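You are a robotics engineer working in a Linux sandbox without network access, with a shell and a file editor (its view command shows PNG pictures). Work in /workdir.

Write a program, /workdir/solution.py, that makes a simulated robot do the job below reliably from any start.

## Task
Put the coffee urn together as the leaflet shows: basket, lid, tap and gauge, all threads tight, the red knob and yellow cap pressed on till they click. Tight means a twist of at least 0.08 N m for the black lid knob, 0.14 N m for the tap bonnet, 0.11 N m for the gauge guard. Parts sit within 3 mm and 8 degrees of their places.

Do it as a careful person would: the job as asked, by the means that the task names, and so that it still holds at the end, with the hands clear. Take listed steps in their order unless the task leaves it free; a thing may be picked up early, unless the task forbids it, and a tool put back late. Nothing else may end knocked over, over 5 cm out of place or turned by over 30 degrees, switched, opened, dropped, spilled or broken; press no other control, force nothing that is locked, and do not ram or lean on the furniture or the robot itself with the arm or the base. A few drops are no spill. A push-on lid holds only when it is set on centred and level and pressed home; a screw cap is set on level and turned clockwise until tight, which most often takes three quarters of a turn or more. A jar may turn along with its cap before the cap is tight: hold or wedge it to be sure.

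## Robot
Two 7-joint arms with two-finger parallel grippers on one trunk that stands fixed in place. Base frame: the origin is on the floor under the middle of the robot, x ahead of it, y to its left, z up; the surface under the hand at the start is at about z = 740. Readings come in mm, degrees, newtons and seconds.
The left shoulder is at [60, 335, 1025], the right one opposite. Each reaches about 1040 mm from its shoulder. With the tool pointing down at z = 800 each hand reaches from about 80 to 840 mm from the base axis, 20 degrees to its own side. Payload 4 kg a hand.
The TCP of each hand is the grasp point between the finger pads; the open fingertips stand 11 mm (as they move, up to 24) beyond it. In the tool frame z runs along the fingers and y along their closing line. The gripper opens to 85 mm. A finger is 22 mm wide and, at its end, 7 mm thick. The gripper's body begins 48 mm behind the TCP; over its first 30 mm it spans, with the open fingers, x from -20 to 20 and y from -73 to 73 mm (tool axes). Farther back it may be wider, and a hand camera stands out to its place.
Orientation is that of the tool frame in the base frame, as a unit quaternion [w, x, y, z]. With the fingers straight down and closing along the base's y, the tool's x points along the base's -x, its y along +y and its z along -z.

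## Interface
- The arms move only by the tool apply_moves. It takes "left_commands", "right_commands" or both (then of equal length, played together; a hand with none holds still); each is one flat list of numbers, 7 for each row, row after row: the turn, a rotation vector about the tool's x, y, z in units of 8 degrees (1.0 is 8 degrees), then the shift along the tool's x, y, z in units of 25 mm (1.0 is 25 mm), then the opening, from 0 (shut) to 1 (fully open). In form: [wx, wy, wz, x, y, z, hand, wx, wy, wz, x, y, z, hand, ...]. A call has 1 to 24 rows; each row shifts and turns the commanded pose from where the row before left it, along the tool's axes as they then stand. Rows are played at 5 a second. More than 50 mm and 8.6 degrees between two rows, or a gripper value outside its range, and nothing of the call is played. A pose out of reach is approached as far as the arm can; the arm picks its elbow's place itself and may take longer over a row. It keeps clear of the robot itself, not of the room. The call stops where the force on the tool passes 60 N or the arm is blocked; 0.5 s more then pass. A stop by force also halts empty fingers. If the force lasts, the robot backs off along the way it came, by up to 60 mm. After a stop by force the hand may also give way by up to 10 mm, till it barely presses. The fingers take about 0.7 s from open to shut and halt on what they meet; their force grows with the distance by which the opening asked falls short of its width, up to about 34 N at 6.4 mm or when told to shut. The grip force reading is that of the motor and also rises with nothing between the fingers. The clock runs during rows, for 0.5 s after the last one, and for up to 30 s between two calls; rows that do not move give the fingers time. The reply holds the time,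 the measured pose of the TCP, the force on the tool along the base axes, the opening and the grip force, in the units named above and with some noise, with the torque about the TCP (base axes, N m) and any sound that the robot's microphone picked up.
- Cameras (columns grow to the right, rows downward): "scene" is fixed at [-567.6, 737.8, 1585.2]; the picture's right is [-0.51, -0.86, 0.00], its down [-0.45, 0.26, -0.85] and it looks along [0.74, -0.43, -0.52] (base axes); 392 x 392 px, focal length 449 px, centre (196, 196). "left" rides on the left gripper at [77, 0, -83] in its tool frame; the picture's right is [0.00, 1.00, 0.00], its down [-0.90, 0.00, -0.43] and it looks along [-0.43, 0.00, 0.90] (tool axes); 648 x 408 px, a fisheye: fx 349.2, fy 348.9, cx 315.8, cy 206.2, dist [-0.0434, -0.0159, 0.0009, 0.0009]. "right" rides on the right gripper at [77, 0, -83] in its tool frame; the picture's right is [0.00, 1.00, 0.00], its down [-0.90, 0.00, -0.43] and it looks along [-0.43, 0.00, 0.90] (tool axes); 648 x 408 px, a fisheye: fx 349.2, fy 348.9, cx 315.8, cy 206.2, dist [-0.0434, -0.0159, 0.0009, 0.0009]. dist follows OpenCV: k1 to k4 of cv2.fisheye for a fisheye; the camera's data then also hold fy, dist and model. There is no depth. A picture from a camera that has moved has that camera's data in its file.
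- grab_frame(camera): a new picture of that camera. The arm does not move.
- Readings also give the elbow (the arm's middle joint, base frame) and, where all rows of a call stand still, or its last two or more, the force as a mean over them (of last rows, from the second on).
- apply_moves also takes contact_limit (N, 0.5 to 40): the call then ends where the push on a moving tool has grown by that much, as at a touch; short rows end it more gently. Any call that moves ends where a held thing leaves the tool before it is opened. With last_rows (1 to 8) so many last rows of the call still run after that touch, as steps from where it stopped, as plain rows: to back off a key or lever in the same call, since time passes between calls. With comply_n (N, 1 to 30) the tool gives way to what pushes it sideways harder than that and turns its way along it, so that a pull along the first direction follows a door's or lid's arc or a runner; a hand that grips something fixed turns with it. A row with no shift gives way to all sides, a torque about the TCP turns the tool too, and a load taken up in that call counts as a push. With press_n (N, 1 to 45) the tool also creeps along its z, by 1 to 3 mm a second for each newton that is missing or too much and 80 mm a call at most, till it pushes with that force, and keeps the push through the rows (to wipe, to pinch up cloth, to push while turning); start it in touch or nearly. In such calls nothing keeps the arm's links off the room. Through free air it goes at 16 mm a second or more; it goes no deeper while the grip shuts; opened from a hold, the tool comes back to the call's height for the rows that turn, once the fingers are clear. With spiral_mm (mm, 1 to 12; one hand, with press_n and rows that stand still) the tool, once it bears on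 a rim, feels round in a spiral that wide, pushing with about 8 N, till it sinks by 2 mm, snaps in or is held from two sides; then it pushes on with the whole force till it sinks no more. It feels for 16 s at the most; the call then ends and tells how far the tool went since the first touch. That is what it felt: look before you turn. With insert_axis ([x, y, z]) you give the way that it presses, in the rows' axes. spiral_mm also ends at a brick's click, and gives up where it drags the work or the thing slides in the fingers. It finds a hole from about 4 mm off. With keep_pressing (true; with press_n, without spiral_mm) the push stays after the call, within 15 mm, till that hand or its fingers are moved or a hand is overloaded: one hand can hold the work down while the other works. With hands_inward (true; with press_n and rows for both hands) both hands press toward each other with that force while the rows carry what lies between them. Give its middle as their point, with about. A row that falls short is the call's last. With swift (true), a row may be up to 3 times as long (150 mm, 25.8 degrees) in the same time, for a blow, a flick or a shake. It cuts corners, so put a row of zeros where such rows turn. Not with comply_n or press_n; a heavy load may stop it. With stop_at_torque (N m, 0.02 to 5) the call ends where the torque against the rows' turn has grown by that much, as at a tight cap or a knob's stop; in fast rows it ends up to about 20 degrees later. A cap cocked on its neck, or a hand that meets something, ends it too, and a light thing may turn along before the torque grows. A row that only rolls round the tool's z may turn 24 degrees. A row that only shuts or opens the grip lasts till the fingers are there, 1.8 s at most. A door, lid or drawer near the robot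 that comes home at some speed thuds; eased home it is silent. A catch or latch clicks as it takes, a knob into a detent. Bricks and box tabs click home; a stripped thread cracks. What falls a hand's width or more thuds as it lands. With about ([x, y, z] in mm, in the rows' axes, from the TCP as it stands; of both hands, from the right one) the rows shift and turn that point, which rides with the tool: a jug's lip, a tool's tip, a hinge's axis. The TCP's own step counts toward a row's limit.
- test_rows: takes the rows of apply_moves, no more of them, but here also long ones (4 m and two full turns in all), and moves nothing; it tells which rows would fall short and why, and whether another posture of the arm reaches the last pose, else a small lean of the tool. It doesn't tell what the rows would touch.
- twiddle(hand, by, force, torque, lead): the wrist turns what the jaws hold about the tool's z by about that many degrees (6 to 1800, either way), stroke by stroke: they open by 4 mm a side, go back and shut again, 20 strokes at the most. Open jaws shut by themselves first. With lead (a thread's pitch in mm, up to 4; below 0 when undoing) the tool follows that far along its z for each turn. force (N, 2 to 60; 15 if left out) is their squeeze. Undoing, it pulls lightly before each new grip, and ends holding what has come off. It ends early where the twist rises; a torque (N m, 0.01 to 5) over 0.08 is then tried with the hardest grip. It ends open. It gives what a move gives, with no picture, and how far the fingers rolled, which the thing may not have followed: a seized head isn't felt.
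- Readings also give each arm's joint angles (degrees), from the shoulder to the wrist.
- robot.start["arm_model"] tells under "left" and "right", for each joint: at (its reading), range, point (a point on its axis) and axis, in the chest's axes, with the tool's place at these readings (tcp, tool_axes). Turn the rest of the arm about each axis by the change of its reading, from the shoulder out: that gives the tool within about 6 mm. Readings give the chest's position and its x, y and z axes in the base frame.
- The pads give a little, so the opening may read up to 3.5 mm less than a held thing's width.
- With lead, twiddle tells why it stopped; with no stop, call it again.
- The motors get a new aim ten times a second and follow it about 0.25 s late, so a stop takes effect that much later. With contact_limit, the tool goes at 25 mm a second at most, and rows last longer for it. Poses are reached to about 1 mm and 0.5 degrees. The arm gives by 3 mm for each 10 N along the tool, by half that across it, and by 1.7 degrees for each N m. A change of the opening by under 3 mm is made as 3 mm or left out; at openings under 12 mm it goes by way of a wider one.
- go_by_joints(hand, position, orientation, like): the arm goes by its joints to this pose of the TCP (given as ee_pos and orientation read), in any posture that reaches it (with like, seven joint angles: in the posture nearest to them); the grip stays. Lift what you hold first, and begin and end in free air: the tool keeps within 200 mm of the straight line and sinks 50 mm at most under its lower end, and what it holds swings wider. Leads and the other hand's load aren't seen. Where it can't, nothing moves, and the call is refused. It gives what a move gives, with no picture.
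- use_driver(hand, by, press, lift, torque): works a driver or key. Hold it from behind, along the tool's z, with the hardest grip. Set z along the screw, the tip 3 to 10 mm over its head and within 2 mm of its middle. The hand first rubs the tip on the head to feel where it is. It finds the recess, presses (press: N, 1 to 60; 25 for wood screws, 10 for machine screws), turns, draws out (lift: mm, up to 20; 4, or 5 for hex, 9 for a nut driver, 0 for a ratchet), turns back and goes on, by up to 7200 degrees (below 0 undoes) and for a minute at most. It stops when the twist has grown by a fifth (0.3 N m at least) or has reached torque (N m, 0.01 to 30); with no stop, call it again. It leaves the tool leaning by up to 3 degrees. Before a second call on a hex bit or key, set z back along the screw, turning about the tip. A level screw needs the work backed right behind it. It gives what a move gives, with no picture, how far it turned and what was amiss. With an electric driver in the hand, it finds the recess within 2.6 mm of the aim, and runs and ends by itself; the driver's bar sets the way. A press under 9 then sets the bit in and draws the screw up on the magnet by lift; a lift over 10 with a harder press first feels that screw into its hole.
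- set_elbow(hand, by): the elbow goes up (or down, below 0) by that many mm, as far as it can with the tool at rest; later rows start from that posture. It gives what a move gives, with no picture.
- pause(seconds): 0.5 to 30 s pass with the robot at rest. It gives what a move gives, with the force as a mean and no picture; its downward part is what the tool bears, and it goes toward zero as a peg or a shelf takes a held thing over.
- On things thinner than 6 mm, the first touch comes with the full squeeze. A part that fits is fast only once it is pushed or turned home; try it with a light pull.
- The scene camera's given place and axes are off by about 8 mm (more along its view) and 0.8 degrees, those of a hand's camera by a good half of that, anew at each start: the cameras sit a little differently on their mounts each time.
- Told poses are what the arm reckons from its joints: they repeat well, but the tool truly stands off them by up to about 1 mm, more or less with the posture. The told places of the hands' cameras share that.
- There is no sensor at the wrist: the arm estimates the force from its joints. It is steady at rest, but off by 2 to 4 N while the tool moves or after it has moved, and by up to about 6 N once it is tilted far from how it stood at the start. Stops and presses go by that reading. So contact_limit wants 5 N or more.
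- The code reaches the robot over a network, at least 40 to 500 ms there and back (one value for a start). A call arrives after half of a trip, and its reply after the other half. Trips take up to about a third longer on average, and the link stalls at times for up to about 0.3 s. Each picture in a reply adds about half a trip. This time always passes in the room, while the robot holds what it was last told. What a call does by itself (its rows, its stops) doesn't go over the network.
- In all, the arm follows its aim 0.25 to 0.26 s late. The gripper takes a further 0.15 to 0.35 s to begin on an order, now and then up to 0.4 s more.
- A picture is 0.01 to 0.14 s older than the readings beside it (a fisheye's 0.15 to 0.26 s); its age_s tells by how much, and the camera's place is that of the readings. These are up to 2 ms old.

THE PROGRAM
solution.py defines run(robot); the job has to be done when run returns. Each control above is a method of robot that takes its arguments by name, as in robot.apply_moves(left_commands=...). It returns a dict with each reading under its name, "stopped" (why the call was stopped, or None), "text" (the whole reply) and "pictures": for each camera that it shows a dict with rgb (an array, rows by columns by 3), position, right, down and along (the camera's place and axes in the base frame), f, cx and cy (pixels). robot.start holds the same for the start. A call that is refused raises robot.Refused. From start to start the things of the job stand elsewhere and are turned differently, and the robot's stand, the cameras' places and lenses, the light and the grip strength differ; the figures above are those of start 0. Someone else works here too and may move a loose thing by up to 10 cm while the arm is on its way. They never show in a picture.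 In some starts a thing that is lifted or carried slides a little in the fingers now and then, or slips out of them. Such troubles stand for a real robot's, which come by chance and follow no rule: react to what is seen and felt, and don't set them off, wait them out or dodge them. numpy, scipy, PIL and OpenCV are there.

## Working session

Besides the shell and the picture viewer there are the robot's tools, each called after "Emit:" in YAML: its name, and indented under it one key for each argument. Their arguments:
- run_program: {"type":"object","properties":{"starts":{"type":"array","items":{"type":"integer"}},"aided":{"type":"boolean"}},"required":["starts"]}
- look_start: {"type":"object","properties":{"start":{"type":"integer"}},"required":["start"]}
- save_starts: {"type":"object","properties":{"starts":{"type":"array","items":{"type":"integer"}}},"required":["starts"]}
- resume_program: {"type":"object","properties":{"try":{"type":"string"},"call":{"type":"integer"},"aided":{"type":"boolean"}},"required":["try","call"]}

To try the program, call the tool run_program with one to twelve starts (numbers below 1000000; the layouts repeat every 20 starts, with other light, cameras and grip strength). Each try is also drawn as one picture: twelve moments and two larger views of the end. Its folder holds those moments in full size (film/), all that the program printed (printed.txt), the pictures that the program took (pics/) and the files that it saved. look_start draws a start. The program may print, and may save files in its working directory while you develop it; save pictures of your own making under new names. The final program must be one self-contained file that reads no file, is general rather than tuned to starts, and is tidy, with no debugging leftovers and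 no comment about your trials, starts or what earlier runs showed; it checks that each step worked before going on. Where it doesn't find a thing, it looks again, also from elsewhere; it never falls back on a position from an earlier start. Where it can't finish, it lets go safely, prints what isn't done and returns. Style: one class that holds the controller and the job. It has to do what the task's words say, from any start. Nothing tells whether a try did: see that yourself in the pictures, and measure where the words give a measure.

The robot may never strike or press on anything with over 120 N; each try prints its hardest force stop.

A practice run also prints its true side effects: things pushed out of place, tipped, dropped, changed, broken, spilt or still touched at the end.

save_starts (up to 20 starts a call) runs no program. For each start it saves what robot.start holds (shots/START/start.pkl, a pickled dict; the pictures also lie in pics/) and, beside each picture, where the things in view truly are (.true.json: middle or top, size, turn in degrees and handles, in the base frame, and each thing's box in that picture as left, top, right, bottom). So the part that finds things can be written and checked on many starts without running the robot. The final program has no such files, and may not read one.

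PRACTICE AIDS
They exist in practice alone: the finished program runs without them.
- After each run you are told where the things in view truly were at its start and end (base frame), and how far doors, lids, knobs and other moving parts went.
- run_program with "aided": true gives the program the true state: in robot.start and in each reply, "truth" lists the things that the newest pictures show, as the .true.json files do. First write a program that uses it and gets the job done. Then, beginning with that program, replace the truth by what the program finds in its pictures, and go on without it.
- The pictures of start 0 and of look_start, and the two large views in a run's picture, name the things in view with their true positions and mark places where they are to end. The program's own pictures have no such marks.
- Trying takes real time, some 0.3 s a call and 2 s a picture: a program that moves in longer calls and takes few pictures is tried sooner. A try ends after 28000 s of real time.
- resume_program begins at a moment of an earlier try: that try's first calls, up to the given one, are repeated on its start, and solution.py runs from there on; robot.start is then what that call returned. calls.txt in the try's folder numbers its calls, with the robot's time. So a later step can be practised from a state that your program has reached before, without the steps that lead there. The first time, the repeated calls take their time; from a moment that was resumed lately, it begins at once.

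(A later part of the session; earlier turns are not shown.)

```bash
cd /workdir && wc -l src/* solution.py && cat src/p5_job*
```

```text
    91 src/p0_head.py
   153 src/p1_parts.py
   473 src/p2_vision.py
   246 src/p3_arm.py
   160 src/p4_find.py
   652 src/p5_job.py
  1754 solution.py
  3529 total

    # ---------------------------------------------------------------- setting up the urn

    def set_up_urn(self):
        """Turns and draws the urn to where both arms can work on it."""
        for _ in range(6):
            self.find_urn("right")
            goal = vec(WORK_DISTANCE, np.clip(self.sites[URN][1], -60, 110), TABLE)
            turn = wrap(WORK_SIDE - self.tap_side)
            if abs(turn) < 10 and apart(goal, self.sites[URN]) < 15:
                return
            try:
                self.shift_urn(goal, turn / np.ceil(abs(turn) / 92 + 1e-6))
            except Setback:
                self.leave_rim()
        raise Unfinished("the urn could not be brought within reach")

    def shift_urn(self, goal, turn):
        """Lifts the urn a little by its rim, with both hands, and sets it down at the goal, turned."""
        def pose(hand, share, z):
            side = 90 + (share - 0.5) * turn
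            axes = facing(side - 90, pitch)
            pinch = at_height(urn + share * (goal - urn) + 74 * SIDE[hand] * toward(side), z)
            return pinch - 13 * axes[:, 2], axes

        def both(stations, **options):
            stop = self.follow({hand: [pose(hand, *station) for station in stations] for hand in HANDS}, **options)
            if stop:
                raise Setback(stop)

        urn = self.sites[URN]
        for pitch in range(0, -40, -5):
            if min(self.ease(hand, *pose(hand, share, 985)) for hand in HANDS for share in (0, 1)) > 8:
                break
        for hand in ("right", "left"):
            place, axes = pose(hand, 0, 985)
            self.travel(hand, self.within_reach(hand, place + vec(0, 40 * SIDE[hand], 0), axes), axes, 28.0)
        both([(0, 985)], wait=2)
        both([(0, z) for z in (975, 965, 955, 945)], wait=1, contact_limit=12)
        for hand in HANDS:
            self.opening[hand] = 0.0
        both([(0, 945)], wait=4)
        if not all(1 < self.width(hand) < 8 for hand in HANDS):
            raise Setback("the rim is not between the fingers")
        both([(0, z) for z in (949, 953, 957, 961)], wait=1)
        both([(share, 961) for share in np.linspace(0, 1, 23)[1:]], wait=2)
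        both([(1, z) for z in (957, 953, 950, 947, 945)], wait=2)
        self.place_urn(goal, self.tap_side + turn)
        self.leave_rim()

    def leave_rim(self):
        paths = {}
        for hand in HANDS:
            self.opening[hand] = 28.0
            place, axes = self.aim[hand]
            paths[hand] = [(place, axes)] * 4 + [(place + vec(0, y * SIDE[hand], z), axes)
                                                 for y, z in ((0, 20), (0, 42), (40, 45))]
        self.follow(paths)
        self.park("left")

    # ---------------------------------------------------------------- taking a part

    def discomfort(self, hand, balls, posts, poses):
        """Zero for poses well within the arm's range and clear of things; above 30 they are ruled out."""
        ease, room = min(self.ease(hand, *pose) for pose in poses), self.room(hand, balls, posts, poses)
        return max(30 - ease, 0) * (0.4 if ease > 0 else 3) + max(20 - room, 0) * (1 if room > 0 else 2)

    def gripping(self, step):
        """The hand's bulk from before it shuts on a part till after."""
        return np.vstack([self.bulk(step.width + 16), self.bulk(step.width)])

    def grip_pose(self, step, foot, axis, heading, pitch):
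        """The tool's pose for gripping a part with that heading and pitch."""
        part, axes, tip = step.part, facing(heading, pitch), fingertip(step.width)
        sine, cosine = abs(np.sin(np.radians(pitch))), np.cos(np.radians(pitch))
        if abs(axis[2]) > 0.9:
            low, tips = min(foot[2], foot[2] + axis[2] * part.height), step.tips if axis[2] > 0 else 0
            tips = max(tips, 2 + 11 * sine, part.height - 25 if axis[2] < 0 else 0)
            return at_height(foot, low + tips + 4 * cosine) + (4 - tip) * axes[:, 2], axes
        lowest = middle_of(part, foot, axis)[2] - part.lying()[1] + 1.5 + 11 * sine
        if pitch != TIPPING:
            pinch = foot + axis * part.height * (0.7 if part.height > TALL else 0.5)
            return pinch + (min((pinch[2] - lowest) / cosine, 12) - tip) * axes[:, 2], axes
        pinch = foot + axis * (max(0.68 * part.height, min(14, part.height - 1)) - 11 * cosine)
        return at_height(pinch, max(lowest, pinch[2] - 4)) - tip * axes[:, 2], axes

    @staticmethod
    def dodges(part, foot, axis, axes, tips):
        """The offsets by which fingers with their tips at a height can avoid what is beside a part, each with its
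        cost: they grip it off its middle, or stay above the tray's rim."""
        middle, standing, lean = middle_of(part, foot, axis)[2], abs(axis[2]) > 0.9, abs(axes[2, 0])
        if lean > (0.3 if standing else 0.01):
            return []
        if part.height > TALL and not standing:
            offsets = [(8 + abs(shift) / 5, shift * axis) for shift in (15, -15, -30, -45, -60)]
        else:
            offsets = [(8 + abs(shift), np.maximum(shift * axes[:, 0], [-9, -9, -1]))
                       for shift in (-7.6, -3.8, 3.8, 7.6)]
        if tips < TRAY_RIM + 2 + 11 * lean < middle + (part.height / 2 - 4 if standing else 3):
            offsets.append((16, (TRAY_RIM + 2 + 11 * lean - tips) * UP))
        return offsets

    def best_grip(self, step, view, gaps, foot, axis, pitch, headings):
        """The least awkward of some grips."""
        hand, part, middle = step.hand, step.part, middle_of(step.part, foot, axis)
        balls, posts, tip = self.gripping(step), self.posts(but=part), fingertip(step.width)
        soles = np.array([[(x, side * (step.width / 2 + y), tip - z) for side in (-1, 1) for x in (-11, -5, 0, 5, 11)]
                          for y, z in ((1, 0), (6, 0), (11, 0), (15, 0), (19, 8))])
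        grips = []
        for heading in headings:
            place, axes = self.grip_pose(step, foot, axis, heading, pitch)
            for cost, offset in [(0, 0 * UP), *self.dodges(part, foot, axis, axes, place[2] + tip * axes[2, 2])]:
                points = place + offset + soles @ axes.T
                tips = points[2, 2::5]
                cost += self.discomfort(hand, balls, posts, [(place + offset + z * UP, axes) for z in (0, 45)])
                cost += 40 * ramp(gaps(points[points[..., 2] < TRAY_RIM + 1.5]).min(initial=9), 3, 0.5)
                cost += 25 * roughness(view, points[1:4]).mean() * (points[..., 2].min() < TRAY + 15)
                cost += sum(18 * ramp(np.linalg.norm((tips[:, None] - miss.tips) * [1, 1, 2], axis=2).min(), 12, 2)
                            for miss in self.misses)
                grips.append(SimpleNamespace(cost=cost + abs(wrap(heading)) / 30, foot=foot, axis=axis, middle=middle,
                                             heading=heading, pitch=pitch, offset=offset, tips=tips))
        return min(grips, key=lambda grip: grip.cost)

    def take(self, step):
        """Gets a part into the hand, upright and held as its step needs it. One that lies, or that can only be
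        reached aslant, is first stood up within easy reach."""
        hand, part = step.hand, step.part
        for _ in range(6):
            view, foot, axis = self.find(hand, part)
            if axis[2] > 0.9:
                ways = [(foot, axis, pitch, ALL_ROUND) for pitch in (step.pitch, 0, -15, 15, -30, -45)]
            elif axis[2] < -0.9:
                ways = [(foot, axis, pitch, self.azimuth(hand, foot) + ALL_ROUND) for pitch in (TIPPING, 0, -25)]
            else:
                ends = [(foot, axis)] + [(foot + axis * part.height, -axis)] * part.reversible
                ways = [(*end, TIPPING, [bearing(-end[1])]) for end in ends]
                if part.height > TALL:
                    ways += [(*end, pitch, [bearing(end[1])]) for pitch in (LEANING, LEANING - 10) for end in ends]
                ways += [(*end, pitch, [bearing(-end[1]) + turn])
                         for pitch in (0, -20, 20) for turn in (0, 180) for end in ends]
            gaps = rim_gaps(view, middle_of(part, foot, axis))
            grips = [self.best_grip(step, view, gaps, *way) for way in ways]
            grip = min(grips, key=lambda grip: max(grip.cost, 30))
            print('   grips', [round(g.cost) for g in grips], grip.offset)  # DEV
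            try:
                self.grasp(step, grip)
            except Setback:
                self.misses.append(grip)
                raise
            self.misses.clear()
            upright = self.upright_pitch(hand)
            if grip.offset.any():
                self.set_down(step, grip.pitch)
            elif axis[2] > 0.9 and grip.pitch == step.pitch:
                return
            elif TIPPING < upright < 50:
                self.set_down(step, upright)
            elif part.height > TALL and -80 < upright < 0:
                self.set_down(step, upright, grip.pitch)
            else:
                self.set_down(step, grip.pitch + 90 * (grip.pitch == TIPPING))
        raise Setback(f"the {part.name} could not be set upright")

    def upright_pitch(self, hand):
        """The tool's pitch at which the held part is upright."""
        x, _, z = self.held[hand].axis
        return float(np.degrees(np.arctan2(-x, -z)))

    def grasp(self, step, grip):
        hand, part, foot, axis = step.hand, step.part, grip.foot, grip.axis
        place, axes = self.grip_pose(step, foot + grip.offset, axis, grip.heading, grip.pitch)
        self.travel(hand, self.ascent(hand, place, axes, place[2] + 45)[1][0], axes, step.width + 16)
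        view = self.look(hand)
        seen = refine([view], part, foot, axis, freedom_of(axis), (4.0, 2.0, 0.7))
        score, standing = agreement(view, part, *seen, cue=cue_for(axis))[0], abs(axis[2]) > 0.9
        print('   hover', part.name, seen[0], score, seen[0] - foot, grip.heading, grip.pitch)  # DEV
        if score < (0.15 if standing else 0.1) or apart(seen[0], foot) > (6 if axis[2] > 0.9 else 9):
            raise Setback(f"the {part.name} is no longer where it was seen")
        if standing or score > CLEAR:
            foot, axis = seen
        self.maybe_toppled.add(part)
        place, axes = self.grip_pose(step, foot + grip.offset, axis, grip.heading, grip.pitch)
        self.move(hand, at_height(place, self.aim[hand][0][2] - 10), axes)
        self.move(hand, place, axes, step=6, wait=1, contact_limit=9)
        st(self, hand, '   down %s' % (self.place(hand) - place))  # DEV
        if self.place(hand)[2] > place[2] + 3:
            raise Setback(f"something is in the fingers' way at the {part.name}")
        place, axes = self.place(hand), self.axes(hand)
        self.set_jaws(hand, step.width - step.squeeze)
        width = self.width(hand)
        least, most = (step.width - 5.5, step.width + 2.5) if axis[2] > 0.9 else (2.5, 2 * part.radius + 2.5)
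        st(self, hand, '   shut')  # DEV
        if not (self.holds(hand) and least < width < most):
            raise Setback(f"the {part.name} is not between the fingers")
        offset = (foot - place) @ axes
        self.held[hand] = SimpleNamespace(part=part, foot=offset * [1, 0, 1], axis=unit(axis @ axes * [1, 0, 1]),
                                          width=width)
        self.loose.pop(part, None)
        self.move(hand, self.ascent(hand, *self.aim[hand], place[2] + 24)[1][0], step=8)
        st(self, hand, '   lifted')  # DEV
        if self.state["stopped"] or not self.holds(hand):
            raise Setback(f"the {part.name} did not come up")

    def next_grip_cost(self, step, foot, axis, posts):
        """How awkward it will be to go on with a part that is put down in a pose."""
        ahead, balls = self.azimuth(step.hand, foot), self.gripping(step)
        if axis[2] > 0.9:
            ways = [(0, ahead, step.pitch)]
        elif axis[2] < -0.9:
            ways = [(0, ahead, TIPPING)]
        else:
            ways = [(0, bearing(-axis), TIPPING), (0, bearing(axis), TIPPING)][:1 + step.part.reversible]
            ways += [(40, bearing(-axis), 0), (0 if step.part.height > TALL else 60, bearing(axis), LEANING)]
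        return min(extra + self.discomfort(step.hand, balls, posts, [self.grip_pose(step, foot, axis, *way)])
                   for extra, *way in ways)

    def spots(self, step, view, pitch):
        """The ways of putting the held part down on bare floor with the tool at a pitch."""
        hand, part, grip = step.hand, step.part, self.held[step.hand]
        balls, posts = self.bulk(step.width + 16, grip), self.posts()
        cuts = part.slices(np.zeros(3), UP)
        ways = []
        for x in range(440, 820, 20):
            for y in np.arange(self.wall(hand) - 280, 60, -25):
                spot = vec(x, SIDE[hand] * y, TRAY)
                on_leaflet = all(spot[:2] > self.origin + LEAFLET_CORNER - 80)
                if on_leaflet or roughness(view, spot + 12 * circle(8)).mean() > 0.1:
                    continue
                for heading in self.azimuth(hand, spot) + ALL_ROUND[::2]:
                    axes = facing(heading, pitch)
                    axis = axes @ grip.axis
                    low = min(axis[2] * middle[2] - radius * np.hypot(*axis[:2]) for middle, radius in cuts)
                    foot = at_height(spot - axis * part.height / 2, TRAY - low)
                    place = foot - axes @ grip.foot
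                    cost = self.discomfort(hand, balls, posts, [(place, axes), (place + 60 * UP, axes)])
                    if cost > 40:
                        continue
                    footprint = np.vstack([circle(14) * (radius + margin) + at_height(foot + axis * middle[2], TRAY)
                                           for middle, radius in cuts for margin in (-radius / 2, 4, 12, 20)])
                    cost += 400 * roughness(view, footprint).mean() + self.next_grip_cost(step, foot, axis, posts)
                    cost += 4 * (1 - sample(colour_map(view, "green"), project(view, footprint)).mean())
                    cost += 20 * sum(apart(foot, used) < 30 for used in self.spots_used)
                    ways.append(SimpleNamespace(cost=cost, foot=foot, axis=axis, place=place, axes=axes))
        return ways

    def set_down(self, step, *pitches):
        """Puts the held part on a bare spot within easy reach, with the tool at the first pitch that suits."""
        hand, part = step.hand, step.part
        ways = []
        for x, inward in ((640, 360), (700, 500), (560, 430)):
            view = self.look_from(hand, vec(x, SIDE[hand] * (self.wall(hand) - inward), 1150), facing(0, -22))
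            self.check_grip(step, view)
            ways += [(way.cost + 25 * rank, way)
                     for rank, pitch in enumerate(pitches) for way in self.spots(step, view, pitch)]
            if any(cost < 22 for cost, _ in ways):
< truncated lines 264-351 >
...round(score, 2), foot - grip.foot, swing(grip.axis, axis)[1])  # DEV
        if score > max(1.8 * kept, 0.27):
            print('   ADOPTED')  # DEV
            grip.foot, grip.axis = foot, axis
        hide(view, part, view.place + view.axes @ grip.foot, view.axes @ grip.axis)

    def approach(self, step):
        """Brings the held part to just above its place. Returns where its foot is to be let go, and the tool's
        axes and the offset from the TCP's aim to the foot for the way down."""
        hand, end = step.hand, self.take_aim(step)
        entry, axes = at_height(end, self.entry_height(step)), facing(self.heading_at(step), self.upright_pitch(hand))
        offset = axes @ self.held[hand].foot
        self.move(hand, entry + 25 * UP - offset, axes)
        self.move(hand, entry + 8 * UP - offset, step=9, wait=1)
        return end, axes, at_height(self.foot_held(hand) - self.aim[hand][0], offset[2])

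    def insert(self, step):
        """Lowers the held part into its place, feeling for the way where it meets a rim; returns that place.
        It is drawn out to be aimed anew only if it has hardly gone in."""
        hand, entry, outside = step.hand, self.entry_height(step), True
        for spread in (1.0, 2.0):
            if outside:
                end, axes, offset = self.approach(step)
            shifts = spread * (1 + step.part.radius / 100) * circle(int(2 + 2 * spread))
            for count, shift in enumerate([0 * UP, 0 * UP, *shifts]):
                if count or not outside:
                    self.move(hand, at_height(end + shift, self.foot_held(hand)[2] + 3) - offset, axes, wait=1)
                self.move(hand, end + shift - offset - step.beyond * UP, step=max(1 + step.beyond, 1.5),
                          contact_limit=9 if count else 6)
                st(self, hand, '   lower %s %s' % (step.part.name, self.foot_held(hand) - end))  # DEV
                self.check_hold(step)
                if self.foot_held(hand)[2] < end[2] + (step.slack if count else min(step.slack, 2.2)):
                    return end
            outside = spread > 1 or self.foot_held(hand)[2] > entry - 20
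            if outside:
                self.move(hand, at_height(end, entry + 20) - offset, axes, step=10)
        self.set_down(step, self.upright_pitch(hand))
        raise Setback(f"the {step.part.name} does not go into its place")

    def drop_in(self, step):
        """Lets a part fall into its socket and shuts the fingers again, to fetch it out if it stayed in the mouth."""
        hand = step.hand
        self.set_jaws(hand, step.width + 5)
        self.set_jaws(hand, step.width - step.squeeze)
        st(self, hand, '   dropped')  # DEV
        if self.holds(hand) and self.width(hand) > self.opening[hand] + 1:
            self.move(hand, self.place(hand) + 25 * UP, step=3, wait=1)
            self.set_down(step, step.pitch)
            raise Setback(f"the {step.part.name} stuck in its socket's mouth")

    def foot_held(self, hand):
        return self.place(hand) + self.axes(hand) @ self.held[hand].foot

    def stay(self, hand, rows, **options):
        """Plays rows that stand still, for the presses that a call makes by itself."""
        self.follow({hand: [self.aim[hand]] * rows}, **options)
        self.anchor(hand)

    def clicked(self):
        return "snap" in self.sounds or "click" in self.sounds

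    def press(self, hand, forces):
        """Presses down harder and harder till there is a click."""
        for force in forces:
            if not self.clicked():
                self.stay(hand, 5, press_n=force)
                st(self, hand, '   press %d' % force)  # DEV

    def poise(self, hand, point, heading):
        """Brings the shut fingertips to just above a point."""
        self.travel(hand, point + (fingertip(0) + 25) * UP, facing(heading))
        self.set_jaws(hand, 0)
        self.move(hand, point + (fingertip(0) + 6) * UP, step=7, wait=1)

    def press_home(self, step, end):
        """Presses a part on: gently in the fingers, then from above while the left hand holds the urn down."""
        if self.held["right"]:
            self.press("right", (12, 19))
            self.let_go(step, 45)
        if self.clicked():
            return
        outward = self.heading_at(step)
        self.poise("right", end + step.part.height * UP, outward)
        self.poise("left", at_height(self.sites[URN] - 58 * toward(outward), SEATS[LID] + 16), outward + 90)
        self.stay("left", 6, press_n=16, keep_pressing=True)
        st(self, 'left', '   steady')  # DEV
        self.press("right", (25, 31, 38, 45, 45))
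        st(self, 'left', '   steady')  # DEV
        for hand in ("right", "left"):
            self.anchor(hand)
            self.move(hand, self.place(hand) + 35 * UP, step=12, wait=1)
        self.park("left")
        self.set_jaws("right", step.width + 14)
        if not self.clicked():
            raise Unfinished(f"the {step.part.name} does not click")

    def roll(self, hand, angle, rate):
        """Poses that roll the tool about its own axis; above zero that is clockwise, seen from above."""
        place, axes = self.aim[hand]
        return [(place, axes @ turned([0, 0, a])) for a in np.linspace(0, angle, int(abs(angle) / rate) + 2)[1:]]

    def regrip(self, step, place, heading, turn):
        """Opens the fingers, rolls back by about a turn to a heading, and shuts them again at a place."""
        hand = step.hand
        self.anchor(hand)
        self.opening[hand] = step.width + 11
        back = turn + wrap(heading - bearing(self.axes(hand)[:, 0]) - turn)
        self.follow({hand: [self.aim[hand]] * 2 + self.roll(hand, -back, 23)})
        self.anchor(hand)
        self.move(hand, place, facing(heading), step=4)
        self.move(hand, opening=0, wait=1)
        if abs(self.width(hand) - step.width) > 3:
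            self.set_jaws(hand, 0)
        if abs(self.width(hand) - step.width) > 3:
            raise Setback(f"the {step.part.name} is not on its thread")

    def tighten(self, step, end):
        """Screws a part down, stroke by stroke, till it resists three times running with a twist well above
        the one asked. The twist is read too roughly for one such stop to be trusted."""
        def grip_place():
            sunk = (step.release - step.seat) * min(self.screwed / THREAD_TURN, 1)
            return end + UP * (step.tips + fingertip(step.width) - sunk)

        hand, part = step.hand, step.part
        middle, sweep = (self.heading_at(step), 44) if step.site is TAP else (self.azimuth(hand, end), 110)
        if not self.held[hand]:
            self.travel(hand, grip_place() + 45 * UP, facing(self.heading_at(step)), step.width + 14)
            self.move(hand, grip_place(), step=6, wait=1, contact_limit=9)
        self.held[hand] = None
        stops, stroke = 0, sweep
        while stops < 3:
            if self.screwed > 2.2 * THREAD_TURN:
                raise Unfinished(f"the {part.name} does not come tight")
            self.regrip(step, grip_place(), middle + sweep, stroke)
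            left = THREAD_TURN - 40 - self.screwed
            if left > 15:
                stop = self.follow({hand: self.roll(hand, min(2 * sweep, left), 15)}, press_n=7, stop_at_torque=0.4)
            else:
                stop = self.follow({hand: self.roll(hand, 88, 4)}, press_n=11 if part is KNOB or left < -150 else 7,
                                   stop_at_torque=step.twist)
            stroke = (middle + sweep - bearing(self.axes(hand)[:, 0]) + 10) % 360 - 10
            self.screwed += stroke
            st(self, hand, '   turn %d' % self.screwed)  # DEV
            stops = stops + 1 if stop and stroke < 30 else 0
        self.anchor(hand)
        self.let_go(step, 60)
        if self.screwed < THREAD_TURN - 60:
            raise Unfinished(f"the {part.name} binds on its thread")

    def find_seated(self, step, expected):
        """Where a part stands in its place, as the point at which it is let go; None if it is not seen there.
        A part that is expected there needs to show less well."""
        hand, part, site = step.hand, step.part, self.sites[step.site]
        for turn in (0, 20):
            if part in (CUP, SEAL):
                view = self.look_down_on(hand, at_height(site, step.seat), 280 + turn)
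            else:
                if turn or not expected:
                    height = max(step.release + step.tips + 84, self.entry_height(step) + 50)
                    self.travel(hand, at_height(site, height), facing(self.heading_at(step) + turn), step.width + 14)
                view = self.look(hand)
            if part in TOP_COILS:
                _, foot = locate(view, step.guide, at_height(site, SEATS[step.guide]), 9)
                score = max(agreement(view, TOP_COILS[part], at_height(foot + vec(x, y, 0), step.seat), UP)[0]
                            for x in np.arange(-1.6, 1.7, 0.4) for y in np.arange(-1.6, 1.7, 0.4))
            else:
                heights = np.linspace(step.seat, step.release, 3) if step.twist or step.clicks else [step.seat]
                sightings = [locate(view, part, at_height(site, z), 9) for z in heights]
                score, foot = max(sightings, key=lambda entry: entry[0])
            print('   seat', step.part.name, round(score, 2), step.shows, foot - site, expected)  # DEV
            if score > step.shows * (0.6 if expected else 1.0):
                return at_height(foot, step.release)
        return None

    def recover(self, step):
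        """Sorts a hand out after a setback: it keeps a part that it holds well, and else ends empty and clear."""
        hand, grip = step.hand, self.held[step.hand]
        for each in HANDS:
            self.anchor(each)
        if grip:
            self.set_jaws(hand, self.opening[hand])
        if grip and self.holds(hand):
            shifted, grip.width = abs(self.width(hand) - grip.width) > 3, self.width(hand)
            if shifted:
                self.set_down(step, self.upright_pitch(hand))
            return
        if grip:
            self.guesses[step.part].insert(0, (at_height(self.place(hand), TRAY), UP))
            if apart(self.place(hand), self.sites[step.site]) > 60:
                self.left_there = []
        self.let_go(step, 45)

    def find_urn_again(self, busy):
        """Looks for the urn with the other hand, which is empty. If it has stayed put, the closer looks still hold."""
        sites, tap_side = self.sites, self.tap_side
        self.travel(busy, *self.ascent(busy, *self.aim[busy], 1060)[-1])
        self.park(busy)
        self.find_urn(OTHER[busy])
        self.park(OTHER[busy])
        if all(apart(foot, sites[fixture]) < 8 for fixture, foot in self.sites.items()):
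            self.sites, self.tap_side = sites, tap_side
        self.sites_in_doubt = False

    def try_to_fit(self, step, again):
        hand, part = step.hand, step.part
        if again:
            self.recover(step)
            self.park(OTHER[hand])
        if self.sites_in_doubt:
            self.find_urn_again(hand)
        end = self.find_seated(step, False) if self.left_there and not self.held[hand] else None
        if end is None:
            if not self.held[hand]:
                self.left_there = []
                if part is LID:
                    self.measure_rim(step)
                self.take(step)
            self.left_there, self.sounds, self.screwed = [step], "", 0.0
            end = self.insert(step)
        if step.clicks:
            self.press_home(step, end)
        elif step.twist:
            self.tighten(step, end)
        elif self.held[hand]:
            if part is SEAL:
                self.drop_in(step)
            self.let_go(step, max(60, self.entry_height(step) + 25 - step.release - step.tips))
        if self.find_seated(step, True) is None:
            self.sites_in_doubt = True
            raise Setback(f"the {part.name} is not seen in its place")

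    def fit(self, step):
        self.misses, self.spots_used = [], []
        for attempt in range(12):
            try:
                self.try_to_fit(step, attempt > 0)
            except Setback as setback:
                print(f"{step.part.name}: {setback}; trying again")
            else:
                self.fitted, self.left_there = self.fitted + [step], []
                return
        raise Unfinished(f"the {step.part.name} could not be fitted")

    # ---------------------------------------------------------------- the job

    def persist(self, action, *arguments):
        """Carries out a move or a look with empty hands, backing off and starting over where it is stopped."""
        for _ in range(3):
            try:
                return action(*arguments)
            except Setback as setback:
                print(f"{setback}; trying again")
                self.back_off()
        raise Unfinished("the arms have no room to move")

    def back_off(self):
        for hand in HANDS:
            self.anchor(hand)
            self.move(hand, *self.ascent(hand, *self.aim[hand], self.place(hand)[2] + 50)[-1], step=15, wait=1)

    def prepare(self):
        for hand in HANDS:
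            self.home(hand)
        for hand in ("right", "left"):
            self.persist(self.calibrate, hand)
            self.persist(self.park, hand)
        self.persist(self.set_up_urn)
        self.persist(self.survey, "right")
        self.persist(self.park, "right")
        self.persist(self.survey, "left")

    def assemble(self):
        busy = STEPS[max(len(self.fitted) - 1, 0)].hand
        for step in STEPS[len(self.fitted):]:
            if step.hand != busy:
                self.persist(self.park, busy)
                busy = step.hand
            self.fit(step)
        self.persist(self.park, busy)

    def give_up(self, reason):
        """Puts down what is held, takes the hands away and tells what is left to do."""
        left = STEPS[len(self.fitted):]
        print(f"Stopped: {reason}. Not fitted: {', '.join(step.part.name for step in left) or 'nothing'}.")
        for step in left[:1]:
            try:
                self.recover(step)
                if self.held[step.hand]:
                    self.set_down(step, self.upright_pitch(step.hand))
            except (Setback, Unfinished, self.robot.Refused) as trouble:
                print(f"The {step.part.name} could not be put down: {trouble}.")
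        for hand in HANDS:
            try:
                self.anchor(hand)
                self.park(hand)
            except (Setback, self.robot.Refused) as trouble:
                print(f"The {hand} arm stays where it is: {trouble}.")

    def run(self):
        try:
            self.prepare()
            self.assemble()
        except (Unfinished, self.robot.Refused) as reason:
            self.give_up(reason)
        else:
            print("The urn is put together.")


def run(robot):
    UrnAssembly(robot).run()
```

```bash
cd /workdir && sed -n 262,355p src/p5_job.py
```

```text
        self.move(hand, way.place - 12 * UP, way.axes, step=2.5, contact_limit=6)
        self.let_go(step, 45)
        self.loose[part], self.guesses[part] = (way.foot, way.axis), [(way.foot, way.axis)]
        self.spots_used.append(way.foot)
        self.left_there = []

    def let_go(self, step, back):
        """Opens the fingers and draws them back along their length."""
        hand = step.hand
        place, axes = self.aim[hand]
        self.held[hand] = None
        self.set_jaws(hand, max(self.width(hand), step.width) + 14)
        self.move(hand, self.within_reach(hand, place - back * axes[:, 2], axes), step=15, wait=1)

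    # ---------------------------------------------------------------- fitting a part

    def heading_at(self, step):
        if step.site is URN:
            return self.azimuth(step.hand, self.sites[URN])
        return self.tap_side + SITES[step.site][1]

    def entry_height(self, step):
        """The top of all that stands where a part is to go."""
        shapes = [step.site, *(other.part for other in self.fitted if other.site is step.site)]
        return max(SEATS[shape] + shape.height for shape in shapes)

    def sight_guide(self, step, view):
        """Where a view shows that which a part goes into or over, or None if it is not near its known place."""
        site, guide = self.sites[step.site], step.guide
        score, foot = locate(view, guide, at_height(site, SEATS[guide]), 9)
        print('   aim', step.part.name, guide.name, round(score, 2), foot, foot - site)  # DEV
        if self.held[step.hand] and apart(foot, site) < step.trust:
            foot = site
        return at_height(foot, site[2]) if score > (FAINT if apart(foot, site) < 3 else CLEAR) else None

    def measure_rim(self, step):
        """Measures the urn's rim before the lid is fetched, which will hide most of it."""
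        self.travel(step.hand, at_height(self.sites[URN], 1030), facing(self.heading_at(step)), FULL_OPENING)
        foot = self.sight_guide(step, self.look(step.hand))
        if foot is None:
            self.sites_in_doubt = True
            raise Setback("the urn is not where it was")
        self.sites[URN] = foot

    def take_aim(self, step):
        """Holds the part over its place and measures that; returns where its foot is to be let go."""
        hand, part, grip = step.hand, step.part, self.held[step.hand]
        for gap in (55, 80):
            site, axes = self.sites[step.site], facing(self.heading_at(step), self.upright_pitch(hand))
            depth = grip.foot[2] - CAMERA_PLACE[2]
            back = max(CAMERA_PLACE[0] + 12 - (CAMERA_PLACE[0] - part.radius) * (depth + gap) / depth, 0)
            place = at_height(site - back * axes[:, 0], self.entry_height(step) + gap) - axes @ grip.foot
            self.travel(hand, self.within_reach(hand, place, axes), axes)
            view = self.look(hand)
            self.check_grip(step, view)
            foot = self.sight_guide(step, view)
            if foot is not None:
                if step.guide is step.site or apart(foot, site) > 3.5:
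                    self.sites[step.site] = foot
                return at_height(foot, step.release)
        self.sites_in_doubt = True
        raise Setback(f"the {step.guide.name} is not where it was")

    def check_hold(self, step):
        if not self.holds(step.hand) or abs(self.width(step.hand) - self.held[step.hand].width) > 3:
            raise Setback(f"the {step.part.name} has left its place in the fingers")

    def check_grip(self, step, view):
        """Notes how far the held part has slid or turned between the fingers, and leaves it out of the view."""
        def fit(slide, tilt):
            turn = turned([0, tilt, 0])
            foot, axis = pad + turn @ (grip.foot - pad - slide * grip.axis), turn @ grip.axis
            return agreement(view, part, view.place + view.axes @ foot, view.axes @ axis, 1.2)[0], foot, axis

        self.check_hold(step)
        part, grip = step.part, self.held[step.hand]
        pad = UP * (fingertip(grip.width) - 5)
        tilts = range(-12, 13, 2) if part.height > 40 else [0]
        kept = max(fit(slide, 0)[0] for slide in (-1, 0, 1))
        score, foot, axis = max((fit(slide, tilt) for tilt in tilts for slide in np.arange(part.height - step.tips)),
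                                key=lambda entry: entry[0])
        print('   grip', step.part.name, round(kept, 2), round(score, 2), foot - grip.foot, swing(grip.axis, axis)[1])  # DEV
        if score > max(1.8 * kept, 0.27):
            print('   ADOPTED')  # DEV
            grip.foot, grip.axis = foot, axis
        hide(view, part, view.place + view.axes @ grip.foot, view.axes @ grip.axis)

    def approach(self, step):
        """Brings the held part to just above its place. Returns where its foot is to be let go, and the tool's
        axes and the offset from the TCP's aim to the foot for the way down."""
        hand, end = step.hand, self.take_aim(step)
        entry, axes = at_height(end, self.entry_height(step)), facing(self.heading_at(step), self.upright_pitch(hand))
        offset = axes @ self.held[hand].foot
        self.move(hand, entry + 25 * UP - offset, axes)
```

```bash
cd /workdir && cat src/p1_parts.py && cat src/p4_find.py
```

```text
# -------------------------------------------------------------------- the parts

SECTION_SCALE = 4
# Hue, its spread and the least saturation of the plain colours.
HUES = {"red": (7, 11, 0.28), "orange": (26, 9, 0.31), "yellow": (51, 15, 0.31), "blue": (218, 18, 0.16)}


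def circle(count):
    angle = np.linspace(0, 2 * np.pi, count, endpoint=False)
    return np.column_stack([np.cos(angle), np.sin(angle), 0 * angle])


@dataclass(eq=False)
class Shape:
    """A turned shape. Its profile is (radius, height) pairs up the outside, over the top and down the
    inside; rings are the indices of those that show as edges."""
    name: str
    colour: str
    profile: list
    rings: tuple
    shown_from: float = -1.0
    reversible: bool = False

    def __post_init__(self):
        self.profile = profile = np.array(self.profile, float)
        self.radius, self.height = profile.max(0)
        self.spacing = self.radius / 12 + 0.6
        section = np.zeros((int(self.height * SECTION_SCALE) + 2, int(self.radius * SECTION_SCALE) + 2), np.uint8)
        cv2.fillPoly(section, [np.round(profile * SECTION_SCALE).astype(np.int32)], 1)
        self.section = cv2.erode(section, np.ones((3, 3), np.uint8)) > 0
        rings = [(circle(int(2 * np.pi * r / self.spacing) + 4), r, z) for r, z in profile[list(self.rings)]]
        self.ring_points = np.concatenate([c * r + UP * z for c, r, z in rings])
        self.ring_tangents = np.concatenate([np.cross(UP, c) for c, _, _ in rings])
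        bands = [a + (b - a) * t for a, b in zip(profile, profile[1:]) for t in (0.3, 0.7)]
        self.skin = np.concatenate([circle(int(5 + 9 * r / self.radius)) * r + UP * z for r, z in bands])

    def lying(self):
        """The slope of the axis and the height of the middle when the shape lies on its side."""
        slopes = np.radians(np.arange(-40, 40, 0.5))
        heights = (np.outer(np.cos(slopes), self.profile[:, 0])
                   - np.outer(np.sin(slopes), self.profile[:, 1] - self.height / 2)).max(1)
        return slopes[heights.argmin()], heights.min()

    def slices(self, foot, axis):
        """The middles and radii of some cuts across the shape."""
        outside = self.profile[:self.profile[:, 1].argmax() + 1]
        cuts = [a + (b - a) * t for a, b in zip(outside, outside[1:])
                for t in np.linspace(1, 0, int(abs(b[1] - a[1]) / 15) + 1, endpoint=False)]
        return [(foot + axis * z, r) for r, z in [outside[0], *cuts]]


PUMP = Shape("pump tube", "steel", [(0, 0), (25, 0), (25, 2), (5, 15), (5, 76), (10, 76), (10, 79), (5, 79), (5, 165),
                                    (3.3, 165), (3.3, 150), (0, 150)], (2, 6, 8, 9))
WIDE_SPRING = Shape("wide basket spring", "steel", [(7.7, 0), (9.5, 0), (9.5, 21.5), (7.7, 21.5), (7.7, 0)], (1, 2, 3),
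                    reversible=True)
BASKET = Shape("coffee basket", "steel", [(6, 0), (58, 0), (58, 46), (60, 46), (60, 48), (57, 48), (57, 3), (8, 3),
                                          (8, 46), (6, 46)], (1, 4, 5, 6, 8, 9))
FILTER = Shape("mesh filter", "mirror", [(10, 0), (54, 0), (54, 3), (50, 3), (13, 3), (13, 22), (10, 22)],
               (1, 2, 3, 4, 5, 6))
SPREADER = Shape("water spreader", "steel", [(6, 0), (61, 0), (61, 2.5), (11, 2.5), (11, 16), (6, 16)], (2, 3, 4, 5))
LID = Shape("urn lid", "steel", [(0, 0), (70, 0), (70, 9), (78, 9), (78, 11.5), (70, 13), (12, 22), (12, 31), (3, 31),
                                 (3, 43), (0, 43)], (4, 6, 7, 9))
KNOB = Shape("black lid knob", "black", [(0, 0), (10, 0), (10, 12), (17, 16), (17, 25), (14, 28), (0, 28)], (1, 3, 4))
CUP = Shape("seat cup", "orange", [(0, 0), (9.2, 0), (9.2, 18), (5.3, 18), (5.3, 6), (0, 6)], (1, 2, 3))
STEM = Shape("tap stem", "white", [(0, 0), (5, 0), (5, 12), (9, 12), (9, 15), (3, 15), (3, 62), (0, 62)], (3, 4, 6), 11)
NARROW_SPRING = Shape("narrow tap spring", "steel", [(5.2, 0), (6.8, 0), (6.8, 19.5), (5.2, 19.5), (5.2, 0)], (1, 2, 3),
                      reversible=True)
BONNET = Shape("tap bonnet", "black", [(14, 0), (17.5, 0), (17.5, 23), (4.5, 23), (4.5, 18), (14, 18)], (1, 2, 3))
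RED_KNOB = Shape("red tap knob", "red", [(0, 0), (7, 0), (7, 14), (11, 19), (11, 28), (8.5, 31), (0, 31)], (1, 3, 4))
SEAL = Shape("gauge seal", "blue", [(3.2, 0), (7.2, 0), (7.2, 9), (3.2, 9)], (1, 2, 3), reversible=True)
GLASS = Shape("gauge tube", "steel", [(5, 0), (7, 0), (7, 124), (5, 124)], (1, 2, 3), 14, reversible=True)
GUARD = Shape("gauge guard", "steel", [(11, 0), (14.6, 0), (14.6, 15.5), (9.8, 15.5), (10.2, 131), (8, 131), (8, 9),
                                       (11, 9)], (1, 2, 4, 5))
CAP = Shape("gauge cap", "yellow", [(0, 0), (12.5, 0), (12.5, 16), (10.5, 19), (0, 19)], (1, 2))
TAP = Shape("tap", "mirror", [(0, 0), (13.5, 0), (13.5, 45), (11.5, 45), (10, 43.5), (10, 13), (0, 13)], (1, 2, 3, 4))
SOCKET = Shape("gauge socket", "mirror", [(0, 0), (11, 0), (11, 30), (9, 30), (8, 29), (8, 13), (0, 13)], (1, 2, 3, 4))
URN = Shape("coffee urn body", "mirror", [(0, 0), (78, 0), (78, 30), (74, 30), (74, 212), (75.5, 212), (75.5, 215),
                                          (72.5, 215), (72.5, 50), (0, 50)], (1, 6, 7))
RIM = Shape("urn's rim", "mirror", [(72.5, 0), (75.5, 0), (75.5, 3), (72.5, 3)], (2, 3))
TOP_COILS = {spring: Shape("top coil", "steel", spring.profile * [1, 0.07] + [0, spring.height - 2], (2, 3))
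             for spring in (WIDE_SPRING, NARROW_SPRING)}
HANDLE_REACH, HANDLE_HEIGHT = 99.0, 918.0

# Where the urn's fixtures stand: distance from its axis, angle from the tap's side, height of the foot.
SITES = {URN: (0.0, 0.0, TABLE), TAP: (133.0, 0.0, 799.0), SOCKET: (116.0, -47.0, 799.0)}

# The parts of each hand, those that are easiest to tell apart first.
PARTS = {"left": [FILTER, LID, BASKET, PUMP],
         "right": [SPREADER, CUP, RED_KNOB, CAP, SEAL, BONNET, KNOB, STEM, WIDE_SPRING, GLASS, GUARD, NARROW_SPRING]}
OFTEN_LYING = {GUARD, NARROW_SPRING}


@dataclass(eq=False)
class Step:
    """How one part is fitted. Heights are those of feet in the base frame, unless said otherwise."""
    part: Shape
    hand: str
    width: float            # where it is gripped
    tips: float             # height of the fingertips over its foot
    site: Shape             # the fixture that it belongs to
    guide: Shape            # what it goes into or over
    release: float          # where it is let go
    seat: float             # where it ends
    shows: float            # how well a picture must agree for it to count as being there
    slack: float = 2.2      # how far above its release it may stop, being past all that it could catch on
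    beyond: float = 3.0     # how far below its release it is aimed; less for what a push would bend or tilt
    squeeze: float = 85.0   # by how much the opening asked falls short of the width
    pitch: float = 0.0
    trust: float = 0.0      # within this distance, a picture past the held part only confirms the known place
    twist: float = 0.0      # at which a screwed part is left, in N m
    clicks: bool = False


STEPS = [
    Step(PUMP, "left", 10, 115, URN, RIM, 786, 786, 0.28, 8),
    Step(WIDE_SPRING, "right", 19, 8, URN, PUMP, 894, 865, 0.16, 20, beyond=0, squeeze=3),
    Step(BASKET, "left", 16, 23, URN, PUMP, 887, 887, 0.28, 20),
    Step(FILTER, "left", 26, 8, URN, BASKET, 890, 890, 0.46, 15),
    Step(SPREADER, "right", 22, 5, URN, BASKET, 935, 935, 0.52, 8),
    Step(LID, "left", 24, 24, URN, RIM, 946, 946, 0.42, 3, trust=7),
    Step(KNOB, "right", 34, 12, URN, LID, 980, 977, 0.2, 4.5, twist=0.18),
    Step(CUP, "right", 18, 11, TAP, TAP, 833, 812, 0.15, 6, squeeze=5),
    Step(STEM, "right", 6, 40, TAP, TAP, 818, 818, 0.3, 5),
    Step(NARROW_SPRING, "right", 13.5, 9, TAP, TAP, 835, 833, 0.24, 5, squeeze=3.5),
    Step(BONNET, "right", 36, 8, TAP, TAP, 841, 835.5, 0.28, twist=0.25),
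    Step(RED_KNOB, "right", 22, 13, TAP, BONNET, 869, 867.5, 0.2, 6, clicks=True),
    Step(SEAL, "right", 14.5, 4.5, SOCKET, SOCKET, 826.5, 812, 0.15, 1.7, beyond=0.5, squeeze=5.5, pitch=10),
    Step(GLASS, "right", 14, 95, SOCKET, SOCKET, 821, 821, 0.28, 4, squeeze=6),
    Step(GUARD, "right", 20.5, 115, SOCKET, GLASS, 827, 821.5, 0.28, trust=3.5, twist=0.2),
    Step(CAP, "right", 25, 7, SOCKET, GUARD, 948, 946, 0.2, trust=3.5, clicks=True),
]
SEATS = {step.part: step.seat for step in STEPS} | {fixture: site[2] for fixture, site in SITES.items()} | {RIM: 952.0}

# The urn is worked on at this distance ahead, with its tap on this side: both arms reach all of it there.
WORK_DISTANCE = 497.0
WORK_SIDE = -30.0

# The furniture, measured from the spreader's place on its tray. The bin and the tray's tall pegs are upright
# cylinders: x, y, top, radius.
WALLS = {"left": 915.0, "right": 435.0}
TABLE_EDGE, SHELF_EDGE, SHELF_HEIGHT = -305.0, 150.0, 1345.0
LEAFLET_CORNER = vec(110, 230)
BIN = np.array([(124, -259, 820, 28), (129, -305, 820, 31), (129, -355, 820, 31), (129, -405, 820, 31),
                (175, -264, 820, 31), (230, -325, 820, 92)], float)
PEGS = np.array([(26, -111, 767, 11), (26, -171, 786, 7)], float)

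THREAD_TURN = 1080.0
TIPPING = -55.0  # the pitch at which a part is taken that is to be tipped by a quarter turn
TALL = 100.0  # a part taller than this can also be taken leaning back, and stood up by a nearly level hand
LEANING = 25.0
ALL_ROUND = np.arange(-180.0, 180.0, 15.0)


    # ---------------------------------------------------------------- looking

    def look(self, hand):
        picture = self.call("grab_frame", camera=hand)["pictures"][hand]
        return view_of(picture, self.place(hand), self.width(hand), self.mount[hand])

    def look_from(self, hand, eye, axes, opening=None):
        place = self.within_reach(hand, eye - axes @ CAMERA_PLACE, axes)
        self.travel(hand, place, axes, opening)
        return self.look(hand)

    def look_down_on(self, hand, point, height, aside=0.0):
        """A picture taken from above a point, or from so far to a side from which nothing hides it."""
        ahead = self.azimuth(hand, point)
        pitch = np.interp(apart(point, SHOULDER[hand]), (300, 450, 750), (0, -12, -30))
        axes, balls, posts = facing(ahead, pitch), self.bulk(FULL_OPENING), self.posts()
        screens = posts[(np.linalg.norm(posts[:, :2] - point[:2], axis=1) > posts[:, 3] + 5)]
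        eye = at_height(point + (25 + pitch) * height / 150 * toward(ahead), TRAY + height)
        eye[1] -= SIDE[hand] * max(SIDE[hand] * eye[1] + 130 - self.wall(hand), 0)
        options = []
        for lift in range(0, 200, 20):
            for turn in (-90, 90, -135, 135):
                offset = aside * toward(ahead + SIDE[hand] * turn) + lift * UP
                place = self.within_reach(hand, eye + offset - axes @ CAMERA_PLACE, axes)
                if self.room(hand, balls, posts, [(place, axes)]) > 15:
                    ray = np.linspace(point, place + axes @ CAMERA_PLACE, 30)
                    room = self.clearance(np.zeros((1, 4)), screens, [(p, axes) for p in ray[2:]])
                    options.append((max(20 - room, 0) + lift / 5 + abs(turn) / 20, place))
        if not options:
            raise Setback("there is no room for a look")
        self.travel(hand, min(options, key=lambda option: option[0])[1], axes)
        return self.look(hand)

    def overview(self, hand, shift=0.0):
        """Pictures that together show a hand's side of the table."""
        stations = [(490, 220, 0), (560, 220, -15), (620, 220, -30), (620, 430, -30), (560, 430, -15), (490, 430, 0)]
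        return [self.look_from(hand, vec(x + shift, SIDE[hand] * (y - shift), 1105), facing(0, pitch), FULL_OPENING)
                for x, y, pitch in stations]

    @staticmethod
    def azimuth(hand, place):
        return bearing(place - SHOULDER[hand])

    def calibrate(self, hand):
        """Finds how a camera truly sits on its hand, from pictures of a flat part; the right hand's part also
        tells where the furniture stands."""
        mark = PARTS[hand][0]
        for shift in (0, 40, -30):
            found = [entry for view in self.overview(hand, shift)
                     for entry in search([view], mark, near(vec(540, 330 * SIDE[hand], TRAY), 330), False, 2)]
            foot = at_height(max(found, key=lambda entry: entry[0])[1], TRAY)
            if hand == "right":
                self.origin = foot[:2]
            ahead = self.azimuth(hand, foot)
            views = []
            for aside, z, turn in [(0, 955, -80), (0, 955, 0), (0, 955, 80), (0, 1070, 80), (0, 1070, 0),
                                   (0, 1070, -80), (-110, 995, 0), (60, 995, 0)]:
                axes = facing(ahead + turn)
                place = at_height(foot + aside * SIDE[hand] * toward(ahead + 90), z)
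                views.append(self.look_from(hand, place + axes @ CAMERA_PLACE, axes))
            mount, misfit = mount_from(views, mark, foot)
            if misfit < 0.4:
                self.mount[hand] = mount
                return
        raise Unfinished(f"the {hand} camera could not be set up on the {mark.name}")

    # ---------------------------------------------------------------- finding the loose parts

    def ground(self, hand, part):
        """Tells which places a part may be at: on the hand's side of the table, and not where another thing is."""
        plan = np.zeros((1800, 1000), np.uint8)
        (x, y), wall = self.origin.astype(int), int(self.wall(hand))
        low, high = (-150, wall - 30) if hand == "left" else (30 - wall, 150)
        plan[900 + low:900 + high, x + int(TABLE_EDGE):x + 260] = 1
        plan[900 + y + int(LEAFLET_CORNER[1]):, x + int(LEAFLET_CORNER[0]):] = 0
        for x, y, top, radius in self.posts(part, BIN):
            if top < 925:
                cv2.circle(plan, (int(x), int(900 + y)), int(radius + 3), 0, -1)
        return lambda places: at_pixels(plan, places[..., :2] + [0, 900]) > 0

    def survey(self, hand, shift=0.0):
        """Notes where a hand's parts seem to be, with further guesses for each."""
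        views = self.overview(hand, shift)
        parts = [part for part in PARTS[hand] if all(step.part is not part for step in self.fitted)]
        for part in parts:
            self.loose.pop(part, None)
        for view in views:
            for shape, foot in self.standing():
                hide(view, shape, foot, UP)
        for part in parts:
            found = search(views, part, self.ground(hand, part), part in self.maybe_toppled, 4)
            self.guesses[part] = [pose for _, *pose in found[:4]]
            print('   survey', part.name, [round(f[0], 2) for f in found[:4]])  # DEV
            if found and found[0][0] > FAINT:
                score, *pose = found[0]
                self.loose[part] = pose
                for view in views if score > CLEAR else []:
                    hide(view, part, *pose)

    def find(self, hand, part):
        """Looks at a loose part from two places close above it; returns a view and the part's foot and axis."""
        height = max(255, part.height + 150)
        for shift, least in ((0, CLEAR), (40, CLEAR), (-30, (CLEAR + FAINT) / 2), (None, FAINT)):
            guesses = self.guesses[part]
            for _ in range(6):
                if not guesses:
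                    break
                middle = middle_of(part, *guesses.pop(0))
                views = [self.look_down_on(hand, middle, height, aside) for aside in (100, 0)]
                ground, around = self.ground(hand, part), near(middle, 140)
                found = search(views[1:], part, lambda places: ground(places) & around(places),
                               part in self.maybe_toppled, 5)
                found = [confirm(views, part, *pose) for score, *pose in found[:3] if score > FAINT / 2]
                found = [(score - self.doubt(middle_of(part, *pose), middle), pose) for score, *pose in found]
                score, pose = max(found, key=lambda entry: entry[0], default=(0, None))
                print('   confirm', [round(f[0], 2) for f in found])  # DEV
                if score > FAINT / 2 and apart(middle_of(part, *pose), middle) > 40:
                    guesses.insert(0 if score > FAINT else len(guesses), pose)
                elif score > least:
                    self.loose[part], self.guesses[part] = pose, [pose]
                    return views[1], *pose
            if shift is not None:
                self.maybe_toppled.add(part)
                self.survey(hand, shift)
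        raise Unfinished(f"the {part.name} is not to be found")

    def doubt(self, middle, expected):
        """What speaks against a part's being at a place: vain tries for it there, and the way from where it was."""
        return 0.06 * sum(apart(middle, miss.middle) < 10 for miss in self.misses) + apart(middle, expected) / 2000

    # ---------------------------------------------------------------- finding the urn

    def find_urn(self, hand):
        """Finds the urn's axis by its top, then its tap by a look at both sides between the handles."""
        top = LID if any(step.part is LID for step in self.fitted) else RIM
        guess = self.sites.get(URN, vec(600, 20, TABLE))
        for shift in (0, 0, 30, -30, 50, -50):
            view = self.look_from(hand, at_height(guess, 1250) + vec(-40, shift, 0), facing(0, -25), FULL_OPENING)
            score, urn = locate(view, top, at_height(guess, SEATS[top]), 220)
            print('   rim', urn, score)  # DEV
            if score < FAINT:
                guess = vec(600 + shift, 20, TABLE)
                continue
            centred, guess = apart(urn, guess) < 45, urn
            if not centred:
                continue
            across = self.tap_side + wrap(handle_side(view, urn) + 90 - self.tap_side, 180)
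            self.place_urn(urn, across)
            sides = []
            for side in (across, across + 180):
                view = self.look_down_on(hand, urn + (145 + shift / 3) * toward(side - 22), 385)
                sides.append(fixtures_in(view, urn, side))
                if sides[-1][0] > CLEAR:
                    break
            score, side = max(sides)
            print('   sides', across, sides)  # DEV
            if score > CLEAR or score > max(FAINT / 2, 2 * min(sides)[0]):
                self.place_urn(urn, side)
                return
        raise Unfinished("the urn is not to be found")
```

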